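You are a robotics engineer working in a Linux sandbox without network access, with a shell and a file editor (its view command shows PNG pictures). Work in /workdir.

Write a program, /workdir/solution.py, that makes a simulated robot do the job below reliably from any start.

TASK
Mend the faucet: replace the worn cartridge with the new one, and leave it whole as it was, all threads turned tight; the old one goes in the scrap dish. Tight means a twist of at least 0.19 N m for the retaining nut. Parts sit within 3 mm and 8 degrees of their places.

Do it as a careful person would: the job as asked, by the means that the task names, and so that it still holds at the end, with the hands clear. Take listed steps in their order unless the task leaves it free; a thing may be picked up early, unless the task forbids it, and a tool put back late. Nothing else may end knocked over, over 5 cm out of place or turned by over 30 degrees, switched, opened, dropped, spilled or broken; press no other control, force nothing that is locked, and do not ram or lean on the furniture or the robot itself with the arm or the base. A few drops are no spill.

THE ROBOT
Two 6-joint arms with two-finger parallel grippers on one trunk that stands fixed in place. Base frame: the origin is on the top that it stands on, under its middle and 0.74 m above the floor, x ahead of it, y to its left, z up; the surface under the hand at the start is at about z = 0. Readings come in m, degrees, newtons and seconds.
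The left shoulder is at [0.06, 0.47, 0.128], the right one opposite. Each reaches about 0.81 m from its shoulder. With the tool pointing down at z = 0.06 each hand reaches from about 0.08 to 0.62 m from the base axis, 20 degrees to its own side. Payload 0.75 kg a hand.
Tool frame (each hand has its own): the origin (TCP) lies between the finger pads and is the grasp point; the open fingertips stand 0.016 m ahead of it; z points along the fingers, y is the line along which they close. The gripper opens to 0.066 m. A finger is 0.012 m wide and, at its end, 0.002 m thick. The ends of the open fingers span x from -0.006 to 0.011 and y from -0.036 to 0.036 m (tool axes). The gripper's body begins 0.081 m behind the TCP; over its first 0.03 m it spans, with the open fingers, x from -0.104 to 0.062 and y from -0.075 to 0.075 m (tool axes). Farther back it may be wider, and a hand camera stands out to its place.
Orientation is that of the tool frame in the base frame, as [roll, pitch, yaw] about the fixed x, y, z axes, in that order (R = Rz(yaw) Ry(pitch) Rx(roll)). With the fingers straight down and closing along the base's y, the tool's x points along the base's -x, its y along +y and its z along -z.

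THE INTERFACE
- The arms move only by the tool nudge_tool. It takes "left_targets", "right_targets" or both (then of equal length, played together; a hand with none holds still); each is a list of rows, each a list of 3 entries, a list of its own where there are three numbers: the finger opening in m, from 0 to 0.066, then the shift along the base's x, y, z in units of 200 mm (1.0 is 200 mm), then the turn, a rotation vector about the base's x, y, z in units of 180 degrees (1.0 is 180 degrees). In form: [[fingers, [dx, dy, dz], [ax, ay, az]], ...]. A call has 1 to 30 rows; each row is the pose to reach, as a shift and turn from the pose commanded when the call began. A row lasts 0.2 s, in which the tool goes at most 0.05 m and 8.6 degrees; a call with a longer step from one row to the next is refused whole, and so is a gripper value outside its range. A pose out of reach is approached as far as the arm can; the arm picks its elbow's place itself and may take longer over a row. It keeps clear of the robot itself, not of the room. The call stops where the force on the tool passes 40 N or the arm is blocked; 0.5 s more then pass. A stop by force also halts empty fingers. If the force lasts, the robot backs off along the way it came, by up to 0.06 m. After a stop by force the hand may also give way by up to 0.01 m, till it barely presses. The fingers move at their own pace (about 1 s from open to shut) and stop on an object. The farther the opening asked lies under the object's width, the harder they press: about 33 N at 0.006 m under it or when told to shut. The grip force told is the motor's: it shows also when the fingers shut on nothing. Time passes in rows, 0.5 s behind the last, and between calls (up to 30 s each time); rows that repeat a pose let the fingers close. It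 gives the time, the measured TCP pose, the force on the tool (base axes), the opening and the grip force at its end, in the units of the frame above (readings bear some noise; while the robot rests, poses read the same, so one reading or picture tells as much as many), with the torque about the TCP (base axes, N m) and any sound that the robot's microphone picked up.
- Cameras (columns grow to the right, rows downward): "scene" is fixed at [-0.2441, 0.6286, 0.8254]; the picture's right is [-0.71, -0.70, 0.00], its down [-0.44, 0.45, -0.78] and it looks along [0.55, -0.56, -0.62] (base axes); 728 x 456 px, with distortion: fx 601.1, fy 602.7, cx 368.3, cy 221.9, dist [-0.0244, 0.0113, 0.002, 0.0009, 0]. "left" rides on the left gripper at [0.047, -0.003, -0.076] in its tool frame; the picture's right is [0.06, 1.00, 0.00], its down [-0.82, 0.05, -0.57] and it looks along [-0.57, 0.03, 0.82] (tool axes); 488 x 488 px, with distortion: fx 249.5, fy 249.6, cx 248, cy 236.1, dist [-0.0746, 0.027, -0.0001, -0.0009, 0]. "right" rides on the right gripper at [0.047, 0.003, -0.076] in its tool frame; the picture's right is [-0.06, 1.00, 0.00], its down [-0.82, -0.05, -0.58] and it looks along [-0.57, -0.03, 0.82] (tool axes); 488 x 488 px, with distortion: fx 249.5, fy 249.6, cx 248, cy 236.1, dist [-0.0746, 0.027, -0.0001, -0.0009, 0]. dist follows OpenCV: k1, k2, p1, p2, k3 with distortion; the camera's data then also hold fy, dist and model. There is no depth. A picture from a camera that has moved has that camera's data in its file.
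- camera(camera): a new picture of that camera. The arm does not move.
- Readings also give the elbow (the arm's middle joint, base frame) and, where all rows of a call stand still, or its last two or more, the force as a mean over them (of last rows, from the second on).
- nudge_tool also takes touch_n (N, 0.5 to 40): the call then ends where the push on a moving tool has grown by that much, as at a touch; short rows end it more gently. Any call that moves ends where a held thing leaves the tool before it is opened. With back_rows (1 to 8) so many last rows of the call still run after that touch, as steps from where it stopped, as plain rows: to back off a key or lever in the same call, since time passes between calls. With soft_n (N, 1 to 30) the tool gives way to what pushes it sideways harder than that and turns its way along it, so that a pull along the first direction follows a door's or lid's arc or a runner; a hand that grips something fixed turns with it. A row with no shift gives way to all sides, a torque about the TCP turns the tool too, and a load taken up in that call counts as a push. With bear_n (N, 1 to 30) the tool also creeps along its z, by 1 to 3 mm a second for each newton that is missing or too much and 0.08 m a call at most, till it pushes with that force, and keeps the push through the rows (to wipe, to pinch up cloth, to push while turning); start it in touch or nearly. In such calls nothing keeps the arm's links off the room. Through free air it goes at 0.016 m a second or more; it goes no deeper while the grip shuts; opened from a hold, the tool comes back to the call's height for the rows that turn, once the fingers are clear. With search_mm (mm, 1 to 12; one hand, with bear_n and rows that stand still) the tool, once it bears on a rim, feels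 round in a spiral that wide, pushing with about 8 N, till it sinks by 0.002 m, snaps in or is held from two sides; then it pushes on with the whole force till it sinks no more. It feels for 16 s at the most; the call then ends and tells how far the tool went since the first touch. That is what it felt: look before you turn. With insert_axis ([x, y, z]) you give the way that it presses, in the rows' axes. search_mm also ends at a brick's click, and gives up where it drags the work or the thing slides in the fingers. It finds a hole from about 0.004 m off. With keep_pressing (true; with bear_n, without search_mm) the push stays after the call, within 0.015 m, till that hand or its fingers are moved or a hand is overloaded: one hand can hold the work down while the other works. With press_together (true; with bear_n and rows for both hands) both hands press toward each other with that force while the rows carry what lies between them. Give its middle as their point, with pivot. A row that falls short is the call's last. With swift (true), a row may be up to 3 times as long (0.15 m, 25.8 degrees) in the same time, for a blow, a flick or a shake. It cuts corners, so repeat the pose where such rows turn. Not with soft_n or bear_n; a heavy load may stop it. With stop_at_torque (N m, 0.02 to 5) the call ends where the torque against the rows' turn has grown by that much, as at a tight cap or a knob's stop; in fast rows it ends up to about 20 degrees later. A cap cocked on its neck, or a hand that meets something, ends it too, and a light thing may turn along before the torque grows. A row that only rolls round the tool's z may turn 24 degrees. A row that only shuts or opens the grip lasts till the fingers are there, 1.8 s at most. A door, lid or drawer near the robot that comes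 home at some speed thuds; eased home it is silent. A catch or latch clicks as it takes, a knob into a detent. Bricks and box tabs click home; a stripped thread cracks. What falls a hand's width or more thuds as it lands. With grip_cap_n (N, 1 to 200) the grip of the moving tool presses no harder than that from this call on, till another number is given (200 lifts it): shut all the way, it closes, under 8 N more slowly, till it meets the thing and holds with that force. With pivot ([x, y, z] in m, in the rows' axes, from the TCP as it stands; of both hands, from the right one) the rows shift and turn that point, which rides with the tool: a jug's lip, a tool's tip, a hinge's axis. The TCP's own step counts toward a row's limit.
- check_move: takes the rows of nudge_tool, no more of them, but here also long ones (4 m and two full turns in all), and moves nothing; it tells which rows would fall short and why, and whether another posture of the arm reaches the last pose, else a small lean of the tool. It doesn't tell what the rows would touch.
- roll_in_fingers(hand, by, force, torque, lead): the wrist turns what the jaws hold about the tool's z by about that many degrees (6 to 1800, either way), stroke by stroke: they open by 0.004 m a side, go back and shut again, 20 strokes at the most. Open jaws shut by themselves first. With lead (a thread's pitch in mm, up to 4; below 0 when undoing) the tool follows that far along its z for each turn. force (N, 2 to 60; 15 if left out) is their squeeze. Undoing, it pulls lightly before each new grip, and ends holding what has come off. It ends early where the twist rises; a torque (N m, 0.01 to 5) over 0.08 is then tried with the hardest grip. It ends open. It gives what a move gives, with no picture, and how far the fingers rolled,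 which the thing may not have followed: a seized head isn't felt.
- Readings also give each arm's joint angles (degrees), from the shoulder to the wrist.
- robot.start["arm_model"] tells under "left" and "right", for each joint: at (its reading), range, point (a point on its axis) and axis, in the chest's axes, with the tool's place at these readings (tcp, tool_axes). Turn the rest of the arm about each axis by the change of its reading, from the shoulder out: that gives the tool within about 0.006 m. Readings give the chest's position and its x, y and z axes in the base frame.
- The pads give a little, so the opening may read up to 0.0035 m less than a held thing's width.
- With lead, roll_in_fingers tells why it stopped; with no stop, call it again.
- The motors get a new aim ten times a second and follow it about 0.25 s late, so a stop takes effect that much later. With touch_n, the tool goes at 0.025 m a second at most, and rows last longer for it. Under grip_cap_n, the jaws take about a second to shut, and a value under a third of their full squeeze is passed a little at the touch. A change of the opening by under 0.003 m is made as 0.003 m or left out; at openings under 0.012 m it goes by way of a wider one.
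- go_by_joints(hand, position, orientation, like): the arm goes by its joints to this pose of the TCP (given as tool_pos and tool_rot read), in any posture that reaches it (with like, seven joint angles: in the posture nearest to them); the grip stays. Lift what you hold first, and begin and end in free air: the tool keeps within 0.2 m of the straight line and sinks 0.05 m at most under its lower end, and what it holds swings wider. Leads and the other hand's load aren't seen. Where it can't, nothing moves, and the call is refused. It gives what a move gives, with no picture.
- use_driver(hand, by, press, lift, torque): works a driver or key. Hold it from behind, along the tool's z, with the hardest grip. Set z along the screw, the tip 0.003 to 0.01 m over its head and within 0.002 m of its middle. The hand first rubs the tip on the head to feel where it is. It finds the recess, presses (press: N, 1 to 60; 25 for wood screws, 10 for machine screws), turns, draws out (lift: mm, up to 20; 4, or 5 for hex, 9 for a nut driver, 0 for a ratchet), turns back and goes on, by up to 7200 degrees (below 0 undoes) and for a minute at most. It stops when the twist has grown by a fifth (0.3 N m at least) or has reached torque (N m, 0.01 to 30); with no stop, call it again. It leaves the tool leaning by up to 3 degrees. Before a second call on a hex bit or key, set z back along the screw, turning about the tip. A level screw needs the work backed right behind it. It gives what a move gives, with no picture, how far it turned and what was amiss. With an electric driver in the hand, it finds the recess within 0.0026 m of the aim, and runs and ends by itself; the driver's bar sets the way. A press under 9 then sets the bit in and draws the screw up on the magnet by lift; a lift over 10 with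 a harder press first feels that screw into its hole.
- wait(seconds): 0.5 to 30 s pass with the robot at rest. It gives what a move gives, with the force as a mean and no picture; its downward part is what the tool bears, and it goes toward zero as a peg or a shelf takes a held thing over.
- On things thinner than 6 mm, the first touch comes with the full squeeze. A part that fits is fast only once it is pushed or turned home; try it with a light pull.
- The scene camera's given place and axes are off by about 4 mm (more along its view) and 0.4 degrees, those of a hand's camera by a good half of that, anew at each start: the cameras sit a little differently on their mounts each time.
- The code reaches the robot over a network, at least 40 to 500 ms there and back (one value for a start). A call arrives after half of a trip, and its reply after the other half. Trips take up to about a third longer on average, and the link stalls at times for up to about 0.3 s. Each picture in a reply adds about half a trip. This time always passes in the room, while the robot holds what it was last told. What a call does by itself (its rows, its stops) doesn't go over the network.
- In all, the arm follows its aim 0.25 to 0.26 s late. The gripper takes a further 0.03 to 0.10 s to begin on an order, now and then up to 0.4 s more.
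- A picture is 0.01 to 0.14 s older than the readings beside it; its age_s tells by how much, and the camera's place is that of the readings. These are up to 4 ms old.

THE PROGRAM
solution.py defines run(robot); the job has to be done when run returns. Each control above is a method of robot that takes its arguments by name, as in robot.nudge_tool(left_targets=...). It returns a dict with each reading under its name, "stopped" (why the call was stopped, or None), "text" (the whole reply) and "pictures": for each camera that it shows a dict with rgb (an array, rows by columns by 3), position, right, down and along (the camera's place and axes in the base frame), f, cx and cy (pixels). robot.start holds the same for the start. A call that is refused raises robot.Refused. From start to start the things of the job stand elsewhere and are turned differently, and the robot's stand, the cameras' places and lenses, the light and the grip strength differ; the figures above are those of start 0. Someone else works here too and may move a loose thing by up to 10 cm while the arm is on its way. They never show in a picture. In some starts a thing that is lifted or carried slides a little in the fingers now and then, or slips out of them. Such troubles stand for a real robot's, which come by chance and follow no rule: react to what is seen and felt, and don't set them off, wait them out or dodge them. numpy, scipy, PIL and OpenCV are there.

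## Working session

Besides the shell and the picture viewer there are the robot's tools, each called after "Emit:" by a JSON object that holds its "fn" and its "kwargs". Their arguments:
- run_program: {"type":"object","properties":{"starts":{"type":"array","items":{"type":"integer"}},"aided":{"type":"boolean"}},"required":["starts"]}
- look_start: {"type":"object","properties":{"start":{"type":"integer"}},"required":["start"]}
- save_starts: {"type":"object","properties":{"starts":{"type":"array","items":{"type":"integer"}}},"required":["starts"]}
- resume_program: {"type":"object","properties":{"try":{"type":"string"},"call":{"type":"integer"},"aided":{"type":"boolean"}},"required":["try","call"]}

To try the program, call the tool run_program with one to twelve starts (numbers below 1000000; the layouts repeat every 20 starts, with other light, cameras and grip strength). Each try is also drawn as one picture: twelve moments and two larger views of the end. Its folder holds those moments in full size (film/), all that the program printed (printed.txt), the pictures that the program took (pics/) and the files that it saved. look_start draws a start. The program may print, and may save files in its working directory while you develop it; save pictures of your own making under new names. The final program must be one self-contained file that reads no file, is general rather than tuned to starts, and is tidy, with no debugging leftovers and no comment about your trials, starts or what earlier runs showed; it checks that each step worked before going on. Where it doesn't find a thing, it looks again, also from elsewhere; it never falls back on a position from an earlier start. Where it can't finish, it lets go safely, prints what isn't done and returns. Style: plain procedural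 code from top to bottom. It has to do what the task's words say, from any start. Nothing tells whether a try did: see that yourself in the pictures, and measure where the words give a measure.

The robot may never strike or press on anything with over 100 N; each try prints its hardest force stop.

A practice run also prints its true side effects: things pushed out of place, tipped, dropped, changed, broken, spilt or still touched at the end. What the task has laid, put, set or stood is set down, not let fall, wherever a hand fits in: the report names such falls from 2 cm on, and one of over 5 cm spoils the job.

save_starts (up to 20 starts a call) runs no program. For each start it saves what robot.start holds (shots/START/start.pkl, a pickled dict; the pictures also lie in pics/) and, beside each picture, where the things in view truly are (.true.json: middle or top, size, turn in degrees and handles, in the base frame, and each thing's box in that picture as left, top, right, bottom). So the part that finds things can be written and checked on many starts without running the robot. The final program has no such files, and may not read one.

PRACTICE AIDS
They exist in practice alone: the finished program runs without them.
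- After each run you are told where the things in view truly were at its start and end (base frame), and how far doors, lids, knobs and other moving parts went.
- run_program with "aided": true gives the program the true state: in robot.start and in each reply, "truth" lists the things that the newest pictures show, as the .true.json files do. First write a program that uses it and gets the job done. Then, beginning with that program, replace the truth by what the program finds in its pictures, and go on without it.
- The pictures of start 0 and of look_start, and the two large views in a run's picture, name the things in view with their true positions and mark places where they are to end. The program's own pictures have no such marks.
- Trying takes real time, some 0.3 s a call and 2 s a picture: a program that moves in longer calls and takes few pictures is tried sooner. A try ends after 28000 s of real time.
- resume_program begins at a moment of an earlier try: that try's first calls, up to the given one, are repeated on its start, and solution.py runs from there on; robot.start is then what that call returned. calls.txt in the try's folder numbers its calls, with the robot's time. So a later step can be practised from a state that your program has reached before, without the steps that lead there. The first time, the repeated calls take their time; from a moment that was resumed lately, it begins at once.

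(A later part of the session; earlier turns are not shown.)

```bash
cd /workdir/dev; cat src/45_nut.py; cat src/50_job.py; cat harness.py; cat stub.py
```

```text
# ---------------------------------------------------------------- the nut and the handle

PITCH = 0.0015
STROKE = np.radians([-35, 155])    # the wrist's roll at the ends of a stroke; growing, it tightens


def roll(arm, angle, **options):
    """Rolls the wrist alone to an angle."""
    start = joints(arm)
    count = int(abs(angle - start[5]) / np.radians(7.3)) + 1
    return play(arm, np.linspace(start, np.r_[start[:5], angle], count + 1)[1:], free=False, **options)


def stroke_nut(arm, angle, **options):
    """Turns the gripped nut and notes its new height; the circle that the TCP runs shows where its axis truly is."""
    (rot0, pos0), start, faucet = tool(arm), joints(arm)[5], arm["things"]["faucet"]
    whole = roll(arm, angle, **options)
    (rot1, pos1), turned = tool(arm), joints(arm)[5] - start
    arm["stack"]["nut"] = np.clip(arm["stack"]["nut"] - PITCH * turned / (2 * np.pi), SEATS["nut"], SEATS["nut"] + THREAD)
    if abs(reading(arm, "width") - arm["width"]) > 0.002:
        raise RuntimeError("the fingers slide on the nut")
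    if abs(turned) > 2:
        off = np.linalg.solve((rot0 - rot1)[:2, :2], (pos1 - pos0)[:2])
        arm["things"]["faucet"] = faucet[0], np.r_[pos1[:2] + rot1[:2, :2] @ off, faucet[1][2]]
    return whole


def regrip_nut(arm, angle):
    """Rolls the open fingers to an angle and shuts them on the nut."""
    let_go(arm, OPEN)
    rolled = np.r_[joints(arm)[:5], angle]
    goal = down(yaw_of(forward(arm, rolled)[0]) + 180), seat(arm, "nut")[1] + UP * (STRAIGHT["nut"]["height"] + PADS)
    play(arm, sweep(arm, joints(arm), inverse(arm, goal, rolled)))
    settle(arm, goal)
    shut_on(arm, "nut")


def unscrew(arm):
    """Turns the nut back, stroke by stroke, till it is off its thread and follows a light pull."""
    blocked = False
    for _ in range(12):
        if blocked or arm["stack"]["nut"] > SEATS["nut"] + THREAD - 0.0002:
            shut_on(arm, "nut")
            start = tool(arm)
            move(arm, raised(start, 0.011), step=0.003, free=False)
            rise = tool(arm)[1][2] - start[1][2]
            if rise > 0.005:
                arm["stack"]["nut"] += rise
                return
            move(arm, start, step=0.003, free=False)
        regrip_nut(arm, STROKE[1])
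        blocked = not stroke_nut(arm, STROKE[0], **dict(stop_at_torque=0.3) if arm["stack"]["nut"] > SEATS["nut"] else {})
    raise RuntimeError("the nut doesn't come off")


def wring(arm, idle):
    """Turns the nut on in small steps till it resists hard or the pads slide; tells the twist that it has taken."""
    start, twist = tool(arm)[1], 0.0
    for _ in range(8):
        stroke_nut(arm, joints(arm)[5] + np.radians(4), push=5, hold=1)
        twist = max(twist, reading(arm, "moment")[2] - idle)
        if twist > 0.4 or np.linalg.norm((tool(arm)[1] - start)[:2]) > 0.0025:
            break
    return twist


def tighten(arm):
    """Screws the nut down from the start of its thread till the twist is well over the one asked for."""
    idle = [0.15]    # the wrist's own friction, which is read while the nut runs freely
    for _ in range(12):
        regrip_nut(arm, STROKE[0])
        if stroke_nut(arm, STROKE[1], push=5, stop_at_torque=0.2):
            idle.append(reading(arm, "moment")[2])
        elif joints(arm)[5] < STROKE[1] - 0.4 and wring(arm, np.median(idle)) > 0.25:
            if arm["stack"]["nut"] > SEATS["nut"] + PITCH:
                raise RuntimeError("the nut jams before it is down")
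            arm["stack"]["nut"] = SEATS["nut"]
            return
    raise RuntimeError("the nut doesn't get tight")


def snap_on(arm):
    """Pushes the held handle down, harder and harder, till it is heard to snap onto the stem."""
    q = joints(arm)
    for force in range(10, 27, 4):
        play(arm, [q] * 3, free=False, push=force, hold=2)
        if "snap" in str(arm["reply"].get("heard")):
            return
    raise RuntimeError("the handle doesn't snap on")


# ---------------------------------------------------------------- getting a part to the right hand

def go_home(arm):
    travel(arm, own_side(arm, *HOME))


def ready(arm, name):
    """Tells whether a part is on the faucet, or stands where the straight grip can take it."""
    return name in arm["stack"] or upright(arm["things"][name]) and room_to_take(arm, name, arm["things"][name]) > 0.003


def hand_over(left, name, right):
    """The left hand takes a part and puts it down where the right one can take it."""
    def gap(pose):
        rot, pos = chain(undo(left["from right"]), pose)
        if stretch(right, down(0), pos + UP * 0.08) > REACH - 0.02:
            return -1.0
        return min(standing_room(left, pose), room_to_take(right, name, (rot if upright(pose) else np.eye(3), pos)))

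    left["things"].update({thing: chain(left["from right"], pose) for thing, pose in right["things"].items() if thing not in FIXED})
    left["stack"] = dict(right["stack"])
    pick(left, name, SLANTED)
    set_down(left, roomiest(stands(left, free_places(left), (0, 25, -25, 60, -60)), gap, 0.03, "to hand the %s over" % name))


def free_hand(arm):
    """Puts down what the fingers still hold, or else opens them and rises; tells whether it put something down."""
    width, place = reading(arm, "width"), tool(arm)[1]
    if arm["held"] and width > 0.003 and not (width < arm["width"] - 0.003 and off_axis(arm, place) < 0.03):
        arm["width"] = width
        if place[2] < 0.24:
            lift_clear(arm)
        park(arm)
        return True
    if arm["held"]:
        arm["things"][arm["held"]] = np.eye(3), np.r_[place[:2], arm["table"]]
    let_go(arm, OPEN)
    move(arm, raised(tool(arm), max(0.25 - place[2], 0.0)), step=0.008)
    return False


def attempt(step, name, right, left):
    """Runs a step of the right hand with a part, which is fetched first where it lies awkwardly or out of reach.

    After a mishap the hand is freed, the part is searched for and the step begins anew.
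    """
    arm, mishaps, lost = right, 0, False
    for _ in range(12):
        try:
            if lost and not free_hand(arm):
                search(arm, name, wide=mishaps % 3 == 0)
            lost = False
            if arm is left:
                right["things"][name] = chain(undo(left["from right"]), left["things"][name])
                go_home(left)
                arm = right
            if ready(right, name):
                return step(right, name)
            if right["things"][name][1][1] < 0:
                pick(right, name, SLANTED)
                park(right)
            else:
                go_home(right)
                arm = left
                hand_over(left, name, right)
        except (RuntimeError, right["robot"].Refused) as trouble:
            print("Mishap: %s." % trouble)
            mishaps, lost = mishaps + 1, True
            if mishaps == 7:
                break
    raise RuntimeError("the tries with the %s keep failing" % name)


# ---------------------------------------------------------------- the job

def look_around(right, left):
    """Each hand looks over its side; the faucet, which both of them see, ties their frames together."""
    swing(left, own_side(left, *HOME))
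    right["stack"], views = dict(SEATS), survey(right)
    for name, near in [("faucet", (0.22, -0.07)), ("dish", (0.3, -0.33)), ("card", (0.5, -0.03))]:
        right["things"][name] = spot(right, views, name, near, 0.16)
    right["things"]["wall behind the card"] = np.eye(3), right["things"]["card"][1]
    swing(right, own_side(right, *HOME))
    views, faucet = survey(left), right["things"]["faucet"]
    places = grid(np.r_[faucet[1][:2], left["table"]], 0.048, 0.008)
    seen = scan(views, EDGES["faucet"], places, 0.008, yaw_of(faucet[0]) + np.arange(-6, 7, 3))[0]
    left["from right"] = chain(seen, undo(faucet))
    right["things"]["spare"] = chain(undo(left["from right"]), spot(left, views, "cartridge", (0.28, 0.25), 0.18))
    swing(left, own_side(left, *HOME))


def take_off(arm, name):
    """Takes a part off the faucet and stands it aside."""
    pick(arm, name)
    park(arm)
    if not sight(arm, name, [look(arm)], 0.003):
        raise RuntimeError("the %s doesn't stand where it was put" % name)


def scrap(arm, name):
    """Takes the worn cartridge and stands it in the dish; the new one then goes by its name."""
    def stand():
        rot, pos = arm["things"]["dish"]
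        places = pos + np.array(sorted(grid(UP * DISH, 0.015, 0.015), key=np.linalg.norm)) @ rot.T
        return roomiest(stands(arm, places, (0, 45, -45, 90, -90)), lambda pose: standing_room(arm, pose), MARGIN, "over the dish")

    pick(arm, name)
    visit(arm, "dish", lambda: raised(chain(stand(), undo(arm["in hand"])), 0.12))
    set_down(arm, stand(), "dish")
    view = look(arm)
    if not (sight(arm, name, [view], 0.003) and sight(arm, "dish", [view], 0.004) and in_dish(arm, arm["things"][name][1])):
        raise RuntimeError("the worn cartridge doesn't stand in the dish")
    arm["things"].update(scrap=arm["things"][name], cartridge=arm["things"].pop("spare"))


def put_on(arm, name):
    """Puts a part on the faucet, makes it fast and checks that it shows there."""
    pick(arm, name)
    mount(arm)
    if name == "handle":
        snap_on(arm)
    arm["stack"][name] = SEATS[name] + THREAD * (name == "nut")
    if name == "nut":
        tighten(arm)
    let_go(arm, arm["grip"]["opening"])
    lift_clear(arm)
    if not sight(arm, "faucet", [look(arm)], 0.003):
        raise RuntimeError("the %s doesn't show on the faucet" % name)


def run(robot):
    right, left = make_arm(robot, "right"), make_arm(robot, "left")
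    to_do = ([("take the %s off" % name, take_off, name) for name in ("handle", "shroud", "nut", "ring")]
             + [("put the worn cartridge in the dish", scrap, "cartridge")]
             + [("put the %s on" % name, put_on, name) for name in SEATS])
    try:
        look_around(right, left)
        while to_do:
            attempt(*to_do[0][1:], right, left)
            to_do.pop(0)
        print("The faucet is mended.")
    except (RuntimeError, robot.Refused) as trouble:
        print("Stopped, because %s. Not done: %s." % (trouble, ", ".join(step[0] for step in to_do)))
    for arm in (left, right):
        try:
            free_hand(arm)
            go_home(arm)
        except (RuntimeError, robot.Refused) as trouble:
            print("The %s hand stays where it is, because %s." % (arm["hand"], trouble))
"""Development: runs the source with a log of what it does."""
import sys,glob,pickle,traceback,os,time,zlib
import numpy as np, cv2
G={}
for _f in sorted(glob.glob('/workdir/dev/src/*.py')): exec(compile(open(_f).read(),_f,'exec'),G)
np.set_printoptions(precision=1,suppress=True,linewidth=220)
S=dict(n=0,depth=0,views=[],fits=[],truth={},arms={},robot=None)
STATES={}
FAULTS=[]
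S['phase']=[]
LOG=open('log.txt','w')
def say(*a): print('%4d'%S['n'],' '*S['depth'],*a,file=LOG,flush=True)
class Spy:
    def __init__(s,robot): s._r=robot; s.start=robot.start; s.Refused=robot.Refused; s.seen(robot.start)
    def seen(s,r):
        for t in r.get('truth') or []:
            if 'centre' not in t: continue
            old=S['truth'].get(t['name']); S['truth'][t['name']]=t
            a=[a for a in S['arms'].values() if a['held'] and a['held'] in t['name'] and a['hand']+'_tool_pos' in r and np.linalg.norm(np.subtract(r[a['hand']+'_tool_pos'],t['centre']))<0.085]
            if a:
                a=a[0]; h=a['hand']; R,p=G['forward'](a,G['inverse'](a,G['read_pose'](r,h),np.radians(r[h+'_joint angles'])[G['JOINTS']])+a['offset'])[:2]
                tl=np.degrees(np.arccos(min(1,(R@a['in hand'][0])[2,2]))); now=np.array([(p[2]-t['centre'][2])*1000,abs(t['tilt']-tl)]); last=S.get('rel')
                if tl<4 and (last is None or last[0]!=t['name'] or abs(now-last[1]).max()>2.2):
                    say('    H',t['name'],'below TCP %.1f'%now[0],'tilt',t['tilt'],'z',t['foot_top_z'][0],'w %.1f'%(1000*r[h+'_width']),'SLID' if last and last[0]==t['name'] else ''); S['rel']=t['name'],now
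                continue
            if old and (np.linalg.norm(np.subtract(old['centre'],t['centre']))>0.0015 or abs(old['tilt']-t['tilt'])>1 or abs(old['yaw']-t['yaw'])>1.5):
                say('    T',t['name'],t['centre'],t['yaw'],t['tilt'],t['foot_top_z'])
    def fault(s,k):
        h='right' if 'right_targets' in k else 'left'; a=S['arms'][h]; rows=k[h+'_targets']
        if not a['held']: S['way']=0; return
        name,way,when=FAULTS[0]
        if a['held']!=name or len(k)>1 or when not in S['phase']: return
        steps=S.get('way',0)+np.cumsum(0.2*np.linalg.norm(np.diff([[0,0,0]]+[r[1] for r in rows],axis=0),axis=1)); S['way']=steps[-1]
        if steps[-1]<way or len(rows)<4: return
        i=min(int(np.argmax(steps>=way)),25); FAULTS.pop(0); rows=[list(r) for r in (rows+rows[-1:]*4)[:i+4]]
        for r in rows[i:i+3]: r[0]=min(0.066,a['width']+0.009)
        rot0,pos0,_=G['forward'](a,a['aim']); r=s._r.nudge_tool(**{h+'_targets':rows}); s.seen(r)
        R,p=G['read_pose'](r,h); d=(p-pos0)/0.2-rows[-1][1]; t=G['turn_between'](R,G['turn'](np.pi*np.array(rows[-1][2]))@rot0)/np.pi
        r=dict(s._r.nudge_tool(**{h+'_targets':[[0,d.tolist(),t.tolist()]]*6})); S['n']+=1
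        r['stopped']='injected slip of the '+name; return r
    def __getattr__(s,name):
        f=getattr(s._r,name)
        def g(**k):
            STATES[S['n']]=pickle.dumps({h:dict(a,robot=None,reply=None) for h,a in S['arms'].items()})
            r=s.fault(k) if name=='nudge_tool' and FAULTS else None
            if r is None: r=f(**k)
            S['n']+=1; s.seen(r)
            if r.get('stopped'): say('    STOP',r['stopped'])
            if r.get('heard'): say('    HEARD',r['heard'])
            return r
        return g
def pose(p): return '%s y%.1f t%s'%(p[1]*1000,G['yaw_of'](p[0]),np.degrees(p[0][:2,2]))
def state(a):
    h=a['hand']; r=a['reply']
    return '%s F%s Mz %.2f w %.1f'%(pose(G['tool'](a)),np.array(r[h+'_ft_force']),r[h+'_moment'][2],r[h+'_width']*1000)
def short(x):
    if isinstance(x,str): return x
    if isinstance(x,(bool,np.bool_)): return str(x)
    if isinstance(x,(int,float)): return '%.4g'%x
    if isinstance(x,tuple) and len(x)==2 and isinstance(x[0],np.ndarray) and x[0].shape==(3,3): return pose(x)
    if isinstance(x,tuple) and all(isinstance(k,(int,float)) for k in x): return str(x)
    return ''
def wrap(name,before=False,after=True):
    if name not in G: return
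    f=G[name]
    def g(*a,**k):
        head=name+'('+', '.join(filter(None,map(short,a)))+')'
        if before: say(head,a[0]['hand']); S['depth']+=1
        S['phase'].append(name)
        try: r=f(*a,**k)
        finally: S['depth']-=before; S['phase'].pop()
        if after: say(head,'->',short(r),state(a[0]))
        return r
    G[name]=g
for n in 'pick park mount scrap hand_over tighten unscrew snap_on put_on search set_down survey recover stand_up take_off free_hand on_faucet'.split(): wrap(n,True,False)
for n in 'travel settle fingers lower roll lift_clear'.split(): wrap(n)
G['print']=lambda *a:(print(*a),say('!!',*a))
def _look(arm,f=G['look']):
    v=f(arm); v['k']=len(S['views']); S['views'].append(dict({k:v[k] for k in ('q','dist','lens','rot','pos')},jpg=cv2.imencode('.png',v['rgb'])[1],n=S['n'],hand=arm['hand'],tool=G['tool'](arm),held=arm['held'],inhand=arm.get('in hand'),truth=dict(S['truth']))); return v
G['look']=_look
quiet=[0]
def _fit(views,model,p,spread,*a,f=G['fit'],**k):
    r=f(views,model,p,spread,*a,**k)
    if not quiet[0]:
        say('  fit#%d v%s'%(len(S['fits']),[v['k'] for v in views]),len(model),'%.2f'%r[1],pose(r[0]),'d',(r[0][1]-p[1])*1000,'%.1f'%(G['yaw_of'](r[0][0]@p[0].T))); S['fits'].append(([v['k'] for v in views],model,p,r,spread))
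    return r
G['fit']=_fit
def _sight(arm,name,views,spread,f=G['sight']):
    r=f(arm,name,views,spread); p=arm['things'][name] if r else S['fits'][-1][3][0]
    say('  SIGHT',name,list(arm['stack'])[-1:] if name=='faucet' else '',len(views),bool(r),'%.2f'%G['agreement'](views,G['faucet_top'](arm)[0] if name=='faucet' else G['EDGES'][name],p[0],p[1][None],0.7)[0]); return r
G['sight']=_sight
def _scan(views,model,*a,f=G['scan']):
    quiet[0]=1; t=time.time(); r=f(views,model,*a); quiet[0]=0
    say('  scan#%d v%s'%(len(S['fits']),[v['k'] for v in views]),len(model),'%.2f'%r[1],pose(r[0]),'%.1fs'%(time.time()-t)); S['fits'].append(([v['k'] for v in views],model,r[0],r,None)); return r
G['scan']=_scan
def _cal(arm,views,f=G['calibrate']):
    r=f(arm,views); say('  calibrate',r,np.degrees(arm['offset']),arm['mount'][3:]*1000,'table %.1f'%(arm['table']*1000))
    for v in views: S['views'][v['k']].update(rot=v['rot'],pos=v['pos'])
    return r
G['calibrate']=_cal
def _go(arm,*a,f=G['let_go']):
    S['rel']=None; return f(arm,*a)
G['let_go']=_go
def _arm(robot,hand,f=G['make_arm']):
    S['arms'][hand]=f(robot,hand); return S['arms'][hand]
G['make_arm']=_arm
cv2.setNumThreads(1)
def _lower(arm,p,press,f=G['lower']):
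    if press>0.004:
        T=S['truth']; n=[t for k,t in T.items() if arm['held'] in k and 'worn' not in k and 'old' not in k]; b=T.get('faucet body')
        v=G['look'](arm); n=[t for k,t in T.items() if arm['held'] in k and 'worn' not in k]
        if n and b:
            n=n[0]; a=np.radians(b['yaw']); ax=np.array(b['centre'][:2])+0.05*np.array([np.cos(a),np.sin(a)]); c=np.array(n['centre'][:2])
            if arm['held']=='handle': a=np.radians(n['yaw']); c=c+0.029*np.array([np.cos(a),np.sin(a)])
            R,tp=G['tool'](arm); R=G['yawed'](b['yaw']-G['yaw_of'](arm['things']['faucet'][0]))@R; est=G['chain'](G['tool'](arm),arm['in hand'])
            say('  ENTRY',arm['held'],'v%d'%v['k'],'true off',1000*R[:2,:2].T@(c-ax),'est',1000*R[:2,:2].T@(est[1]-p[1])[:2],'inhand',1000*arm['in hand'][1],'dyaw %.1f'%((n['yaw']-b['yaw']+180)%360-180),'tilt',n['tilt'],'z %.1f est %.1f'%(1000*n['foot_top_z'][0],1000*(est[1][2]-arm['things']['faucet'][1][2])))
    return f(arm,p,press)
G['lower']=_lower
def restore(robot,run,n):
    L=pickle.load(open(glob.glob('/workdir/runs/%s*'%run)[0]+'/log.pkl','rb')); S['arms']=pickle.loads(L['states'][n]); S['n']=n
    for a in S['arms'].values(): a['robot']=robot; G['note'](a,robot.start)
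    return S['arms']['right'],S['arms']['left']
def run(robot,job=None):
    t=time.time()
    try: (job or G['run'])(Spy(robot)); say('END'); [say('  F',t['name'],t['centre'],t['yaw'],t['tilt'],t['foot_top_z']) for t in S['truth'].values()]
    except Exception as e: say(traceback.format_exc()); print('FAILED',repr(e))
    print('calls',S['n'],'real %.0f s'%(time.time()-t))
    pickle.dump(dict(views=S['views'],fits=S['fits'],states=STATES,arms={h:dict(a,robot=None,reply=None) for h,a in S['arms'].items()}),open('log.pkl','wb'))
import sys; sys.path.insert(0,'/workdir/dev')
from harness import run
```

```bash
cd /workdir/dev; cat plansim.py; (time python plansim.py 0 1) 2>&1 | tail -30; ls /workdir/runs | tail -8
```

```text
"""Runs the planning alone, on a robot without faults, over real and shaken layouts."""
import sys,glob,pickle,time,traceback,numpy as np,cv2
from lay import layout
G={}
for f in sorted(glob.glob('/workdir/dev/src/*.py')): exec(compile(open(f).read(),f,'exec'),G)
globals().update({k:v for k,v in G.items() if k[0]!='_'})
np.set_printoptions(precision=0,suppress=True,linewidth=200)
CARD={0:(0.51,-0.015,-92),1:(0.51,-0.04,-81),2:(0.49,-0.02,-97),6:(0.56,-0.04,-89),9:(0.445,-0.01,-90),12:(0.6,0.0,-94),14:(0.62,0,-91),15:(0.396,-0.037,-87),16:(0.52,-0.03,-88),19:(0.53,-0.01,-93)}
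def world(s,k):
    T=layout(s); P=lambda t:[*t['centre'][:2],t['yaw']]
    base=dict(faucet=P(T['faucet body']),dish=P(T['scrap dish']),cartridge=P(T['new cartridge']),card=P(T['faucet leaflet']) if 'faucet leaflet' in T else list(CARD[s]))
    rng=np.random.default_rng(1000*k+s)
    while True:
        W={}
        for n,(x,y,a) in base.items():
            if k: x+=rng.uniform(-.03,.03); y+=rng.uniform(-.03,.03); a+=rng.uniform(-1,1)*(5 if n=='card' else 25)
            W[n]=[yawed(a),np.array([x,y,0.])]
        def poly(n,hx,hy): return cv2.convexHull((np.array([[hx,hy,0],[-hx,hy,0],[-hx,-hy,0],[hx,-hy,0]])@W[n][0].T+W[n][1])[:,:2].astype(np.float32))
        ps=[poly('faucet',.128,.073),poly('dish',.07,.06),poly('cartridge',.04,.04),poly('card',.22,.10),np.array([[.05,.06],[-.05,.06],[-.05,-.06],[.05,-.06]],np.float32),np.array([[.16,-.39],[0,-.39],[0,-.55],[.16,-.55]],np.float32)]
        if not k or all(cv2.intersectConvexConvex(a,b)[0]==0 for i,a in enumerate(ps) for b in ps[:i]): break
    W['faucet'][1]=W['faucet'][1]+W['faucet'][0]@[.05,0,0]
    return {n:tuple(p) for n,p in W.items()}
class Robot:
    class Refused(Exception): pass
def trial(s,k,loud=False):
    W=world(s,k); rb=Robot(); rb.start=pickle.load(open('/workdir/shots/%d/start.pkl'%s,'rb')); out=[]; info=dict(worst=(1,''),parks=[],arms={})
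    def play(arm,path,free=True,push=0,hold=0,**o):
        if not all(in_range(arm,q,0.06) for q in path): raise RuntimeError('out of reach')
        arm['q']=path[-1]-arm['offset']; return True
    def fingers(arm,o):
        arm['opening']=o; arm['reply']=dict(arm['reply'],**{arm['hand']+'_width':o}); return o
    def shut_on(arm,name): arm['width']=fingers(arm,arm['grip']['width']); arm['opening']=0
    def survey(arm):
        info['arms'][arm['hand']]=arm
        for p in SURVEY: G['swing'](arm,own_side(arm,*p))
        for n in FIXED: arm['things'][n]=np.eye(3),np.zeros(3)
    def spot(arm,views,name,*a): return W[name]
    def roomiest(options,gap,enough,what,f=globals()['roomiest']):
        r=f(options,gap,enough,what); g=gap(r); info['worst']=min(info['worst'],(g,what))
        if loud: print(what,'%.0f'%(1000*g),1000*r[1],'%.0f'%yaw_of(r[0]))
        return r
    def lower(arm,pose,press): G['move'](arm,chain(pose,undo(arm['in hand']))); return 0
    def hand_over(*a,f=globals()['hand_over']): out.append('ho'); return f(*a)
    G.update(play=play,fingers=fingers,shut_on=shut_on,survey=survey,spot=spot,roomiest=roomiest,lower=lower,look=lambda arm:None,sight=lambda *a:True,fit=lambda v,m,p,*a:(p,1),
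             scan=lambda *a:(W['faucet'],1),settle=lambda arm,p,*a:G['move'](arm,p),snap_on=lambda a:0,print=lambda t:out.append(t),
             unscrew=lambda a:(G['regrip_nut'](a,STROKE[1]),G['roll'](a,STROKE[0])),tighten=lambda a:(G['regrip_nut'](a,STROKE[0]),G['roll'](a,1.0)),search=lambda *a,**k:0)
    t=time.time(); G['run'](rb)
    return out,info,time.time()-t
if __name__=='__main__':
    if sys.argv[1]=='one': print(trial(int(sys.argv[2]),int(sys.argv[3]),True)[0]); print({n:(1000*p[1][:2],round(yaw_of(p[0]))) for n,p in world(int(sys.argv[2]),int(sys.argv[3])).items()})
    else:
        for k in range(int(sys.argv[1]),int(sys.argv[2])):
            for s in range(20):
                out,info,t=trial(s,k)
                if out!=['The faucet is mended.'] or info['worst'][0]<0.012 or k==0: print(s,k,' | '.join(o[:90] for o in out if 'mended' not in o),'worst %.0f'%(1000*info['worst'][0]),info['worst'][1],'%.0fs'%t,flush=True)
0 0  worst 29 over the dish 4s
1 0  worst 29 over the dish 4s
2 0  worst 20 to take the shroud 4s
3 0  worst 29 over the dish 3s
4 0  worst 28 to take the nut 4s
5 0  worst 28 to take the shroud 3s
6 0  worst 29 over the dish 4s
7 0  worst 27 to hand the cartridge over 18s
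8 0  worst 25 to hand the cartridge over 18s
9 0  worst 18 to hand the cartridge over 17s
10 0  worst 25 to take the nut 6s
11 0  worst 26 to take the nut 5s
12 0  worst 20 to take the nut 5s
13 0  worst 28 to hand the cartridge over 19s
14 0  worst 29 over the dish 3s
15 0  worst 11 for the ring 16s
16 0  worst 24 to take the nut 3s
17 0  worst 24 to hand the cartridge over 18s
18 0  worst 27 to take the nut 16s
19 0  worst 29 over the dish 4s

real	2m57.270s
user	2m54.437s
sys	0m0.112s
035_start122
035_start123
036_start124
036_start125
036_start126
036_start127
036_start128
036_start129
```

```bash
cd /workdir; cp dev/stub.py solution.py; sed -i "s/for n in 'pick park mount scrap hand_over tighten unscrew snap_on put_on search set_down survey recover stand_up take_off free_hand on_faucet'.split()/for n in 'pick park mount scrap hand_over tighten unscrew snap_on put_on search set_down survey take_off free_hand'.split()/" dev/harness.py; sed -i "s/G\['faucet_top'\](arm)\[0\] if name=='faucet' else G\['EDGES'\]\[name\]/G['faucet_top'](arm)[0] if name=='faucet' else G['edges_of'](name,p)/" dev/harness.py; sed -i "s/def _scan(views,model,\*a,f=G\['scan'\]):/def _scan(views,model,*a,f=G['scan'],**k):/; s/r=f(views,model,\*a); quiet/r=f(views,model,*a,**k); quiet/" dev/harness.py; grep -n "edges_of\|_scan" dev/harness.py | cut -c1-120
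```

```text
90:    say('  SIGHT',name,list(arm['stack'])[-1:] if name=='faucet' else '',len(views),bool(r),'%.2f'%G['agreement'](vie
92:def _scan(views,model,*a,f=G['scan'],**k):
95:G['scan']=_scan
```

Emit:
{"fn": "run_program", "kwargs": {"starts": [113,118,105,106], "aided": true}}

```text
start 113: the program ran to its end; ended at 900 s after 504 calls; force stops 0; side effects: none; picture: runs/037_start113/film.png
truly, at the start (base frame, m): faucet body middle [0.173, 0.032, 0.065], turned -71.0 degrees; new cartridge middle [0.265, 0.231, 0.042], turned -61.0 degrees; chrome shroud middle [0.189, -0.016, 0.143], turned -71.0 degrees; retaining nut middle [0.189, -0.016, 0.14], turned -71.0 degrees; faucet handle middle [0.18, 0.012, 0.189], turned -71.0 degrees; worn cartridge middle [0.189, -0.016, 0.147], turned -71.0 degrees; scrap dish top [0.266, -0.305, 0.004], turned -109.0 degrees; faucet leaflet middle [0.496, -0.04, 0.133], turned -93.0 degrees; scrap dish middle [0.266, -0.305, 0.014], turned -109.0 degrees
truly, at the end (base frame, m): faucet body middle [0.173, 0.032, 0.065], turned -71.0 degrees; new cartridge middle [0.189, -0.015, 0.147], turned -71.0 degrees; chrome shroud middle [0.19, -0.016, 0.143], turned -71.0 degrees; retaining nut middle [0.189, -0.016, 0.14], turned -15.0 degrees; faucet handle middle [0.18, 0.012, 0.189], turned -71.0 degrees; worn cartridge middle [0.266, -0.306, 0.046], turned -142.0 degrees; scrap dish top [0.266, -0.305, 0.004], turned -109.0 degrees; scrap dish middle [0.266, -0.305, 0.014], turned -109.0 degrees
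Mishap: the cartridge doesn't go onto its seat.
Mishap: the right hand finds no free way.
The faucet is mended.
calls 504 real 842 s

start 118: the program ran to its end; ended at 831 s after 430 calls; force stops 0; side effects: none; picture: runs/037_start118/film.png
truly, at the start (base frame, m): faucet body middle [0.148, -0.045, 0.065], turned -86.0 degrees; new cartridge middle [0.222, 0.175, 0.042], turned -91.0 degrees; chrome shroud middle [0.152, -0.095, 0.143], turned -86.0 degrees; faucet handle middle [0.15, -0.066, 0.189], turned -86.0 degrees; worn cartridge middle [0.152, -0.095, 0.147], turned -86.0 degrees; scrap dish top [0.224, -0.36, 0.004], turned -90.0 degrees; scrap dish middle [0.224, -0.36, 0.014], turned -90.0 degrees; faucet leaflet middle [0.448, -0.064, 0.133], turned -90.0 degrees
truly, at the end (base frame, m): faucet body middle [0.148, -0.045, 0.065], turned -86.0 degrees; new cartridge middle [0.152, -0.096, 0.147], turned -87.0 degrees; chrome shroud middle [0.152, -0.096, 0.143], turned -80.0 degrees; faucet handle middle [0.15, -0.067, 0.189], turned -86.0 degrees; worn cartridge middle [0.223, -0.36, 0.046], turned -146.0 degrees; scrap dish top [0.224, -0.36, 0.004], turned -90.0 degrees; scrap dish middle [0.224, -0.36, 0.014], turned -90.0 degrees; faucet leaflet middle [0.448, -0.064, 0.133], turned -90.0 degrees
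The faucet is mended.
calls 430 real 776 s

start 105: the program ran to its end; ended at 741 s after 427 calls; force stops 0; side effects: none; picture: runs/037_start105/film.png
truly, at the start (base frame, m): faucet body middle [0.2, -0.072, 0.065], turned -69.0 degrees; new cartridge middle [0.281, 0.153, 0.042], turned -69.0 degrees; chrome shroud middle [0.219, -0.118, 0.143], turned -69.0 degrees; faucet handle middle [0.208, -0.091, 0.189], turned -69.0 degrees; scrap dish top [0.259, -0.388, 0.004], turned -70.0 degrees; scrap dish middle [0.259, -0.388, 0.014], turned -70.0 degrees; faucet leaflet middle [0.49, -0.059, 0.133], turned -95.0 degrees
truly, at the end (base frame, m): faucet body middle [0.2, -0.072, 0.065], turned -69.0 degrees; new cartridge middle [0.219, -0.118, 0.147], turned -69.0 degrees; pressure ring middle [0.219, -0.118, 0.149], turned -69.0 degrees; chrome shroud middle [0.219, -0.117, 0.143], turned -70.0 degrees; faucet handle middle [0.208, -0.091, 0.189], turned -69.0 degrees; worn cartridge middle [0.261, -0.388, 0.046], turned -158.0 degrees; scrap dish top [0.259, -0.388, 0.004], turned -70.0 degrees; scrap dish middle [0.259, -0.388, 0.014], turned -70.0 degrees
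The faucet is mended.
calls 427 real 700 s

start 106: the program ran to its end; ended at 737 s after 425 calls; force stops 0; side effects: none; picture: runs/037_start106/film.png
truly, at the start (base frame, m): faucet body middle [0.164, -0.033, 0.065], turned -105.0 degrees; new cartridge middle [0.307, 0.22, 0.042], turned -76.0 degrees; chrome shroud middle [0.151, -0.081, 0.143], turned -105.0 degrees; faucet handle middle [0.158, -0.053, 0.189], turned -105.0 degrees; worn cartridge middle [0.151, -0.081, 0.147], turned -105.0 degrees; scrap dish top [0.312, -0.345, 0.004], turned -109.0 degrees; scrap dish middle [0.312, -0.345, 0.014], turned -109.0 degrees
truly, at the end (base frame, m): faucet body middle [0.164, -0.033, 0.065], turned -105.0 degrees; new cartridge middle [0.151, -0.081, 0.147], turned -105.0 degrees; chrome shroud middle [0.151, -0.082, 0.143], turned -104.0 degrees; faucet handle middle [0.158, -0.053, 0.189], turned -105.0 degrees; worn cartridge middle [0.313, -0.347, 0.046], turned -154.0 degrees; scrap dish top [0.312, -0.345, 0.004], turned -109.0 degrees; scrap dish middle [0.312, -0.345, 0.014], turned -109.0 degrees
The faucet is mended.
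calls 425 real 694 s
```

```bash
cd /workdir; grep -n "!!" runs/037_start113/log.txt; awk '/hand_over/{p=1} p' runs/037_start113/log.txt | head -150 | cut -c1-230
```

```text
198: 249  !! Mishap: the cartridge doesn't go onto its seat.
371: 432  !! Mishap: the right hand finds no free way.
426: 495  !! The faucet is mended.
 199  hand_over(cartridge) left
 199   pick(cartridge) left
 201    travel([267.3 240.4 120.7] y154.2 t[26.1 -9.1]) ->  [268.  239.5 121.6] y154.6 t[26.1 -8.9] F[ 0.8 -0.4  4.2] Mz -0.01 w 55.1
 202      fit#37 v[41] 128 0.80 [269.8 239.5  -1.3] y-58.9 t[0. 0.] d [-0.6  0.5  0. ] -4.9
 202      SIGHT cartridge  1 True 0.80
 205      fit#38 v[41, 42] 128 0.67 [269.7 239.7  -1.2] y-59.6 t[0. 0.] d [-0.1  0.2  0.2] -0.6
 205      SIGHT cartridge  2 True 0.67
 207    settle([266.7 241.4  60.7] y150.4 t[ 28.6 -16.2]) ->  [267.2 241.7  60.9] y150.0 t[ 28.7 -15.9] F[ 0.1 -0.5 -1.8] Mz 0.09 w 55.1
 208    fingers(0) -> 0.0229 [267.1 242.   60.7] y150.0 t[ 28.6 -15.8] F[-1.6  1.7  0.4] Mz -0.01 w 22.9
 209      fit#39 v[43] 128 0.45 [269.9 240.3  -1.2] y-59.6 t[0. 0.] d [0.2 0.6 0. ] 0.0
 210        H new cartridge below TCP 18.7 tilt 0 z 0.03 w 22.9 
 210    lift_clear() ->  [267.2 243.3  90.7] y150.1 t[ 28.8 -15.6] F[ 0.   1.3 -7. ] Mz 0.00 w 22.9
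 210   set_down([320.   20.   -1.3] y-150.0 t[0. 0.]) left
 213    travel([321.7  22.8  90.5] y59.7 t[-15.9 -28.5]) ->  [323.1  22.6  93.7] y59.3 t[-15.6 -29.1] F[ 0.9 -0.8  3.5] Mz -0.04 w 22.9
 217    lower([320.   20.   -1.3] y-150.0 t[0. 0.], 0.003) -> -0.0003897 [322.   21.8  60.2] y59.2 t[-15.9 -28.9] F[-2.9  4.7  6.1] Mz -0.04 w 22.9
 219    fingers(0.055) -> 0.0547 [321.4  21.3  61.2] y59.0 t[-16. -29.] F[-1.2  1.6  0.9] Mz -0.02 w 54.7
 220    lift_clear(cartridge) ->  [321.2  20.9 118.3] y59.3 t[-16.2 -28.9] F[ 1.  -1.2 -5.7] Mz -0.01 w 54.7
 222  travel([300. 420. 280.] y180.0 t[0. 0.]) ->  [301.4 417.8 280.1] y179.7 t[-0.6 -0.4] F[ 5.9 -1.4  3.2] Mz -0.09 w 54.7
 222  put_on(cartridge) right
 222   pick(cartridge) right
 224    travel([314.6  10.9 125.1] y-151.4 t[0. 0.]) ->  [316.6  13.1 132.3] y-151.7 t[0.7 1. ] F[1.9 3.1 4.6] Mz 0.00 w 40.1
 225      fit#40 v[44] 128 0.95 [314.4   9.1   3.1] y-152.1 t[0. 0.] d [-0.2 -1.7  0. ] -0.7
 225      SIGHT cartridge  1 True 0.95
 228      fit#41 v[44, 45] 128 0.89 [314.4   9.    3.5] y-151.9 t[0. 0.] d [-0.1 -0.1  0.4] 0.2
 228      SIGHT cartridge  2 True 0.89
 233    settle([314.4   9.   83.5] y-151.9 t[0. 0.]) ->  [314.2   9.2  80.5] y-151.9 t[-0.1  0.1] F[ 7.3 14.8  1.5] Mz -0.03 w 40.1
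 234    fingers(0) -> 0.0072 [314.3   8.9  80.7] y-152.0 t[-0.1  0. ] F[ 6.2 11.1  1.4] Mz -0.04 w 7.2
 235      fit#42 v[46] 128 0.46 [314.    9.3   3.5] y-152.0 t[0. 0.] d [-0.3  0.3  0. ] -0.0
 236        H new cartridge below TCP 38.5 tilt 1 z 0.027 w 7.2 
 236    lift_clear() ->  [313.9   6.4 107.5] y-151.9 t[-0.3 -0.8] F[ 0.   0.  -5.9] Mz 0.00 w 7.2
 236   mount() right
 238    travel([182.   22.4 230.3] y-70.8 t[-0.1 -0.1]) ->  [181.1  21.8 231. ] y-71.1 t[-0.1 -0.4] F[ 0.2  0.7 -4. ] Mz -0.11 w 7.2
 239      fit#43 v[47] 48 0.66 [198.7 -24.8   2.1] y-71.0 t[0. 0.] d [ 3.9 -9.3  0. ] -0.2
 239      fit#44 v[47] 96 1.24 [194.3 -15.2   2.1] y-71.0 t[0. 0.] d [-0.4  0.3  0. ] -0.0
 239      SIGHT faucet [] 1 True 1.24
 239      fit#45 v[47] 128 0.52 [180.   22.  152.2] y-71.1 t[0.  0.3] d [-0.7  0.8 -1.6] -0.0
 246    settle([195.4 -15.9 213.9] y-71.0 t[-0.1 -0.1], 0.0005) ->  [196.2 -16.5 217.2] y-70.9 t[0.1 0. ] F[-3.  -8.2 -6.4] Mz -0.03 w 7.2
 247      ENTRY cartridge v48 true off [ 0.9 -0.4] est [ 0.8 -0.7] inhand [-1.   0.7 78.8] dyaw 0.0 tilt 0 z 137.0 est 136.3
 249    lower([194.3 -15.2 107.1] y-71.0 t[0. 0.], 0.005) -> 0.02272 [196.4 -14.1 208.6] y-71.2 t[0.4 1.1] F[ 4.2 12.1  8.4] Mz -0.10 w 7.0
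 249  !! Mishap: the cartridge doesn't go onto its seat.
 249  free_hand() right
 250   lift_clear() ->  [196.6 -13.4 242.2] y-71.2 t[0.6 1.7] F[ -5.  -15.1  -7.7] Mz -0.02 w 7.0
 250   park() right
 250    set_down([ 340.  -160.     3.1] y-12.1 t[0. 0.]) right
 252     travel([ 341.1 -159.4  111.9] y-12.1 t[ 0.  -0.1]) ->  [ 342.4 -157.7  114.8] y-12.1 t[0.6 0.2] F[2.  0.4 3.2] Mz -0.07 w 7.0
 256     lower([ 340.  -160.     3.1] y-12.1 t[0. 0.], 0.003) -> -0.001253 [ 341.9 -158.6   80.7] y-11.9 t[-0.   0.1] F[1.9 3.  9.6] Mz 0.06 w 7.2
 258     fingers(0.04) -> 0.0401 [ 342.1 -158.5   80.7] y-11.9 t[-0.   0.2] F[1.1 1.8 0.3] Mz -0.06 w 40.1
 259     lift_clear(cartridge) ->  [ 341.9 -158.5  122.8] y-11.8 t[-0.3 -0.2] F[ 0.1 -0.3 -5.1] Mz 0.03 w 40.1
 259  put_on(cartridge) right
 259   pick(cartridge) right
 260    travel([ 340.7 -158.9  125.1] y-12.1 t[0. 0.]) ->  [ 341.9 -159.2  124.2] y-11.9 t[-0.1  0. ] F[8.4 7.7 0.9] Mz 0.10 w 40.1
 261      fit#46 v[49] 128 0.98 [ 339.9 -158.1    3.1] y-9.8 t[0. 0.] d [-0.8  0.8  0. ] 2.3
 261      SIGHT cartridge  1 True 0.98
 263        T faucet handle [0.308, -0.114, 0.019] -124.0 1 [-0.001, 0.039]
 264        T faucet handle [0.324, -0.102, 0.013] -125.0 21 [-0.022, 0.047]
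 264      fit#47 v[49, 50] 128 0.86 [ 340. -158.    3.] y-11.7 t[0. 0.] d [ 0.1  0.1 -0.2] -1.9
 264      SIGHT cartridge  2 True 0.86
 265        T faucet handle [0.326, -0.099, 0.01] -125.0 30 [-0.029, 0.049]
 265    settle([ 340. -158.   83.] y-11.7 t[0. 0.]) ->  [ 339.9 -158.    83.7] y-11.5 t[0.1 0. ] F[-3.6 -4.1  1.3] Mz 0.09 w 40.1
 266    fingers(0) -> 0.007 [ 339.9 -157.8   83.7] y-11.9 t[ 0.1 -0.1] F[-3.9 -4.   0. ] Mz 0.10 w 7.0
 267      fit#48 v[51] 128 0.52 [ 340.4 -157.8    3. ] y-11.9 t[0. 0.] d [0.4 0.2 0. ] 0.0
 268        H new cartridge below TCP 41.1 tilt 1 z 0.027 w 7.0 
 268    lift_clear() ->  [ 339.9 -158.   111.1] y-11.8 t[-0.3 -0.6] F[-0.2  0.1 -5. ] Mz -0.10 w 7.0
 268   mount() right
 270    travel([181.1  22.9 233.8] y-71.0 t[-0.  -0.1]) ->  [179.2  19.6 236.2] y-70.4 t[-0.1  0.1] F[ -3.4 -18.1  -9.3] Mz 0.09 w 7.0
 271      fit#49 v[52] 48 0.60 [193.   -8.3   2.1] y-70.9 t[0. 0.] d [-1.4  6.9  0. ] 0.0
 271      fit#50 v[52] 96 1.20 [194.3 -15.4   2.1] y-70.9 t[0. 0.] d [-0.1 -0.1  0. ] -0.0
 271      SIGHT faucet [] 1 True 1.20
 271      fit#51 v[52] 128 0.58 [178.4  19.4 154.5] y-70.4 t[ 0.1 -0.3] d [-0.9 -0.2 -1. ] 0.0
 276    settle([194.9 -14.8 216.8] y-70.9 t[-0.  -0.1], 0.0005) ->  [195.  -14.9 216.3] y-71.1 t[ 0.  -0.4] F[ 2.1  3.9 -0.6] Mz 0.06 w 7.0
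 277      ENTRY cartridge v53 true off [ 0.9 -0.4] est [0.5 0. ] inhand [ 0.1  0.7 81.7] dyaw 0.0 tilt 1 z 133.0 est 132.5
 282    lower([194.3 -15.4 107.1] y-70.9 t[0. 0.], 0.005) -> -0.0006511 [195.  -13.9 188.1] y-71.1 t[0.2 0.4] F[ 3.5 13.2  6.7] Mz -0.03 w 7.0
 284   fingers(0.04) -> 0.0401 [195.  -13.5 189.6] y-71.1 t[0.2 0.5] F[ 1.4  1.1 -1. ] Mz 0.07 w 40.1
 285   lift_clear() ->  [194.5 -14.4 233.2] y-71.1 t[0.4 1.2] F[ -3.5 -14.9  -6.5] Mz 0.04 w 40.1
 286     fit#52 v[54] 48 1.11 [195.3 -15.4   2.1] y-70.8 t[0. 0.] d [ 1.1 -0.1  0. ] 0.1
 286     fit#53 v[54] 128 0.87 [194.4 -14.5   2.1] y-70.8 t[0. 0.] d [0.1 0.9 0. ] 0.0
 286     SIGHT faucet ['cartridge'] 1 True 0.87
 286  put_on(ring) right
 286   pick(ring) right
 288    travel([ 381.4 -359.7   50.9] y-160.9 t[0. 0.]) ->  [ 383.9 -357.6   52.2] y-160.9 t[-0.  -0.1] F[1.  0.3 3.8] Mz -0.02 w 60.1
 289      fit#54 v[55] 80 1.26 [ 381.8 -360.     3.1] y-40.9 t[0. 0.] d [ 0.4 -0.3  0. ] 0.0
 289      SIGHT ring  1 True 1.26
 292      fit#55 v[55, 56] 80 1.25 [ 381.9 -360.     3.2] y-40.9 t[0. 0.] d [0.1 0.  0. ] 0.0
 292      SIGHT ring  2 True 1.25
 292    settle([ 381.9 -360.    21. ] y-160.9 t[0. 0.]) ->  [ 382.1 -359.5   21.2] y-161.0 t[0.1 0.2] F[1.4 0.  4.1] Mz -0.02 w 60.1
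 293    fingers(0) -> 0.0374 [ 380.3 -360.1   19.4] y-160.8 t[-0.3 -0.1] F[0.4 0.  3.2] Mz 0.02 w 37.4
 294      fit#56 v[57] 80 1.19 [ 381.4 -359.1    3.2] y-40.9 t[0. 0.] d [-0.5  0.8  0. ] 0.0
 295        H pressure ring below TCP 15.2 tilt 0 z 0.029 w 37.4 
 295    lift_clear() ->  [ 380.1 -360.    48.2] y-160.8 t[-0.5 -0.2] F[-0.8 -0.1 -5.5] Mz 0.01 w 37.4
 295   mount() right
 297    travel([232.2 -22.2 229.4] y169.3 t[-0.3  0.1]) ->  [227.9 -21.8 232.5] y169.9 t[-0.5  0.1] F[ -5.4 -13.7  -6.7] Mz 0.10 w 37.4
 298      fit#57 v[58] 48 0.89 [195.6 -14.7   2.1] y-70.9 t[0. 0.] d [ 1.2 -0.2  0. ] -0.1
 298      fit#58 v[58] 128 1.15 [195.2 -14.6   2.1] y-70.9 t[0. 0.] d [ 0.8 -0.1  0. ] 0.0
 298      SIGHT faucet ['cartridge'] 1 True 1.15
 298      fit#59 v[58] 80 1.05 [231.2 -22.5 214.1] y-70.3 t[ 0.2 -0. ] d [ 1.9 -1.  -2.2] -0.0
 300    settle([191.8 -13.9 189.5] y169.3 t[-0.3  0.1], 0.0005) ->  [191.6 -13.9 189.2] y169.0 t[-0.5 -0.1] F[ 5.  15.8  3.6] Mz -0.09 w 37.4
 301      ENTRY ring v59 true off [1.5 1. ] est [ 0.3 -0.2] inhand [-3.5 -0.1 18.4] dyaw 0.0 tilt 1 z 170.0 est 168.6
 305    lower([195.2 -14.6 147.1] y-70.9 t[0. 0.], 0.005) -> -0.001592 [192.6 -14.3 163.9] y169.2 t[-0.   0.5] F[ 2.8  7.8 10. ] Mz 0.04 w 37.4
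 307   fingers(0.06) -> 0.0605 [193.5 -13.3 163.9] y169.2 t[0.3 0.8] F[ 3.9 11.4  2.2] Mz 0.02 w 60.5
 308   lift_clear() ->  [193.6 -15.4 232.4] y169.3 t[0.7 1.4] F[ -3.9 -14.4  -6.2] Mz 0.00 w 60.5
 309     fit#60 v[60] 48 0.96 [195.3 -14.4   2.1] y-70.9 t[0. 0.] d [0.1 0.2 0. ] 0.0
 309     fit#61 v[60] 136 0.96 [194.6 -14.5   2.1] y-70.9 t[0. 0.] d [-0.5  0.1  0. ] -0.0
 309     SIGHT faucet ['ring'] 1 True 0.90
 309  put_on(nut) right
 309   pick(nut) right
 311    travel([ 157.5 -239.2   74.1] y97.5 t[0. 0.]) ->  [ 158.4 -237.7   73.3] y97.4 t[-0.2 -0.3] F[0.  1.5 3.4] Mz -0.09 w 66.1
 312      fit#62 v[61] 80 1.31 [ 157.6 -239.     3.1] y127.5 t[0. 0.] d [0.1 0.1 0. ] -0.0
 312      SIGHT nut  1 True 1.31
 315      fit#63 v[61, 62] 80 1.28 [ 157.8 -239.4    2.5] y127.5 t[0. 0.] d [ 0.2 -0.3 -0.6] -0.0
 315      SIGHT nut  2 True 1.28
 315    settle([ 157.8 -239.4   25.5] y97.5 t[0. 0.]) ->  [ 157.1 -239.7   25.4] y97.6 t[ 0.1 -0. ] F[0.8 1.4 4.6] Mz 0.02 w 66.1
 316        T retaining nut [0.15, -0.241, 0.017] -176.0 0 [0.0, 0.033]
 316    fingers(0) -> 0.0504 [ 156.1 -239.3   24.8] y97.7 t[-0.1 -0.1] F[0.1 1.2 2.8] Mz -0.05 w 50.4
 317      fit#64 v[63] 80 1.27 [ 155.7 -239.8    2.5] y127.5 t[0. 0.] d [-2.1 -0.4  0. ] -0.0
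 318        H retaining nut below TCP 7.9 tilt 0 z 0.028 w 50.4 
 318    lift_clear() ->  [ 155.8 -240.2   52.9] y97.6 t[-0.2 -0.4] F[ 0.8 -0.5 -7.3] Mz 0.08 w 50.4
 318   mount() right
 320    travel([201.4  24.5 235.4] y-100.6 t[0.6 1.7]) ->  [199.3  23.1 238.2] y-100.3 t[0.6 1.7] F[ -4.3 -16.   -8.3] Mz -0.05 w 50.4
 321      fit#65 v[64] 48 0.67 [195.2 -14.8   2.1] y-70.9 t[0. 0.] d [ 0.6 -0.3  0. ] -0.0
 321      fit#66 v[64] 136 1.14 [194.5 -14.4   2.1] y-70.9 t[0. 0.] d [-0.1  0.1  0. ] -0.0
 321      SIGHT faucet ['ring'] 1 True 1.01
 321      fit#67 v[64] 80 1.15 [198.7  25.1 216. ] y-70.6 t[-0.5 -1.6] d [-1.4  1.   0. ] 0.0
 325    settle([195.3 -15.8 182. ] y-100.6 t[0.1 0. ], 0.0005) ->  [195.6 -16.1 181.1] y-100.7 t[ 0.2 -0.1] F[ 2.5  8.9 -2.4] Mz 0.01 w 50.4
 326      ENTRY nut v65 true off [ 0.6 -0.8] est [ 0.2 -0.4] inhand [-1.2  1.  22.2] dyaw 57.0 tilt 1 z 155.0 est 156.7
 331    lower([194.5 -14.4 129.7] y-70.9 t[0. 0.], 0.005) -> 0.001174 [195.4 -16.2 153.1] y-100.7 t[0.3 0.4] F[3.6 6.9 9.3] Mz -0.02 w 50.4
 331   tighten() right
 333    fingers(0.066) -> 0.0661 [195.1 -15.9 153. ] y-100.7 t[0.3 0.5] F[-0.9 -1.3 -0.6] Mz -0.03 w 66.1
 339    settle([194.5 -14.4 152.7] y-71.5 t[0. 0.]) ->  [194.6 -14.8 155.6] y-71.4 t[0.  0.2] F[ 0.6 -0.5 -0.3] Mz 0.04 w 66.1
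 340    fingers(0) -> 0.0497 [195.5 -14.7 155.7] y-71.5 t[-0.   0.2] F[ 0.  -1.  -0.6] Mz 0.06 w 49.7
 341        T retaining nut [0.189, -0.016, 0.143] 155.0 0 [0.127, 0.16]
 341    roll(2.705) -> True [195.9 -16.4 155. ] y98.3 t[-0.2 -0.1] F[-1.6 -7.   2. ] Mz 0.16 w 49.7
 343    fingers(0.066) -> 0.0657 [195.4 -15.8 154.9] y98.3 t[-0.3  0.1] F[-0.5  2.6 -0.1] Mz -0.01 w 65.7
 345    settle([195.7 -15.5 151.9] y-71.8 t[0. 0.]) ->  [195.3 -15.  151.9] y-71.9 t[-0.1  0. ] F[-0.6 -2.4 -4. ] Mz -0.08 w 65.7
 346    fingers(0) -> 0.0504 [195.2 -14.1 153. ] y-71.7 t[-0.   0.3] F[-1.4 -2.9 -1.8] Mz -0.06 w 50.4
 347        T retaining nut [0.189, -0.016, 0.143] -35.0 0 [0.126, 0.159]
 347    roll(2.705) -> True [196.  -16.6 151.9] y98.7 t[-0.2 -0.3] F[ 0.2 -3.2  4.2] Mz 0.15 w 50.4
 349    fingers(0.066) -> 0.0661 [195.7 -16.6 152. ] y98.7 t[-0.2 -0.3] F[0.5 0.9 0.2] Mz -0.03 w 66.1
 352    settle([195.7 -15.3 151.1] y-71.8 t[0. 0.]) ->  [195.7 -14.6 150.5] y-71.7 t[-0.   0.3] F[ 0.7  3.8 -0.9] Mz -0.06 w 66.1
 353    fingers(0) -> 0.0499 [195.  -13.4 150.7] y-71.6 t[-0.   0.7] F[ 1.1  5.  -0.4] Mz -0.10 w 49.9
 354        T retaining nut [0.189, -0.016, 0.142] 134.0 0 [0.125, 0.159]
 354    roll(2.705) -> True [195.9 -17.6 149.8] y98.7 t[-0.1 -0.5] F[ 0.1 -4.5  4.2] Mz 0.16 w 49.9
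 356    fingers(0.066) -> 0.0659 [195.7 -17.5 149.9] y98.6 t[-0.2 -0.5] F[-0.3  1.7  0.6] Mz -0.01 w 65.9
 359    settle([195.6 -15.4 150.3] y-71.8 t[0. 0.]) ->  [195.7 -15.5 151.2] y-71.6 t[0.1 0.1] F[0.8 3.8 1.7] Mz 0.04 w 65.9
 360    fingers(0) -> 0.0504 [195.8 -15.7 150.4] y-71.6 t[ 0.1 -0. ] F[1.7 8.  3.1] Mz -0.03 w 50.4
 361        T retaining nut [0.189, -0.016, 0.141] -56.0 0 [0.124, 0.158]
 361    roll(2.705) -> True [195.7 -15.2 149.6] y98.7 t[0.2 0.2] F[1.1 2.7 3.2] Mz 0.16 w 50.4
 363    fingers(0.066) -> 0.0661 [196.2 -15.5 149.7] y98.6 t[0.4 0.1] F[ 1.4  3.3 -0.2] Mz -0.02 w 66.1
 368    settle([195.7 -15.5 149.5] y-71.6 t[0. 0.]) ->  [195.2 -15.5 148.6] y-71.4 t[-0.2 -0. ] F[2.8 7.7 2.9] Mz -0.01 w 66.1
 369    fingers(0) -> 0.0497 [196.1 -16.6 148.4] y-71.4 t[-0.2 -0.2] F[-0.1  1.6  0.3] Mz 0.04 w 49.7
 370        T retaining nut [0.189, -0.016, 0.14] 113.0 0 [0.124, 0.157]
```

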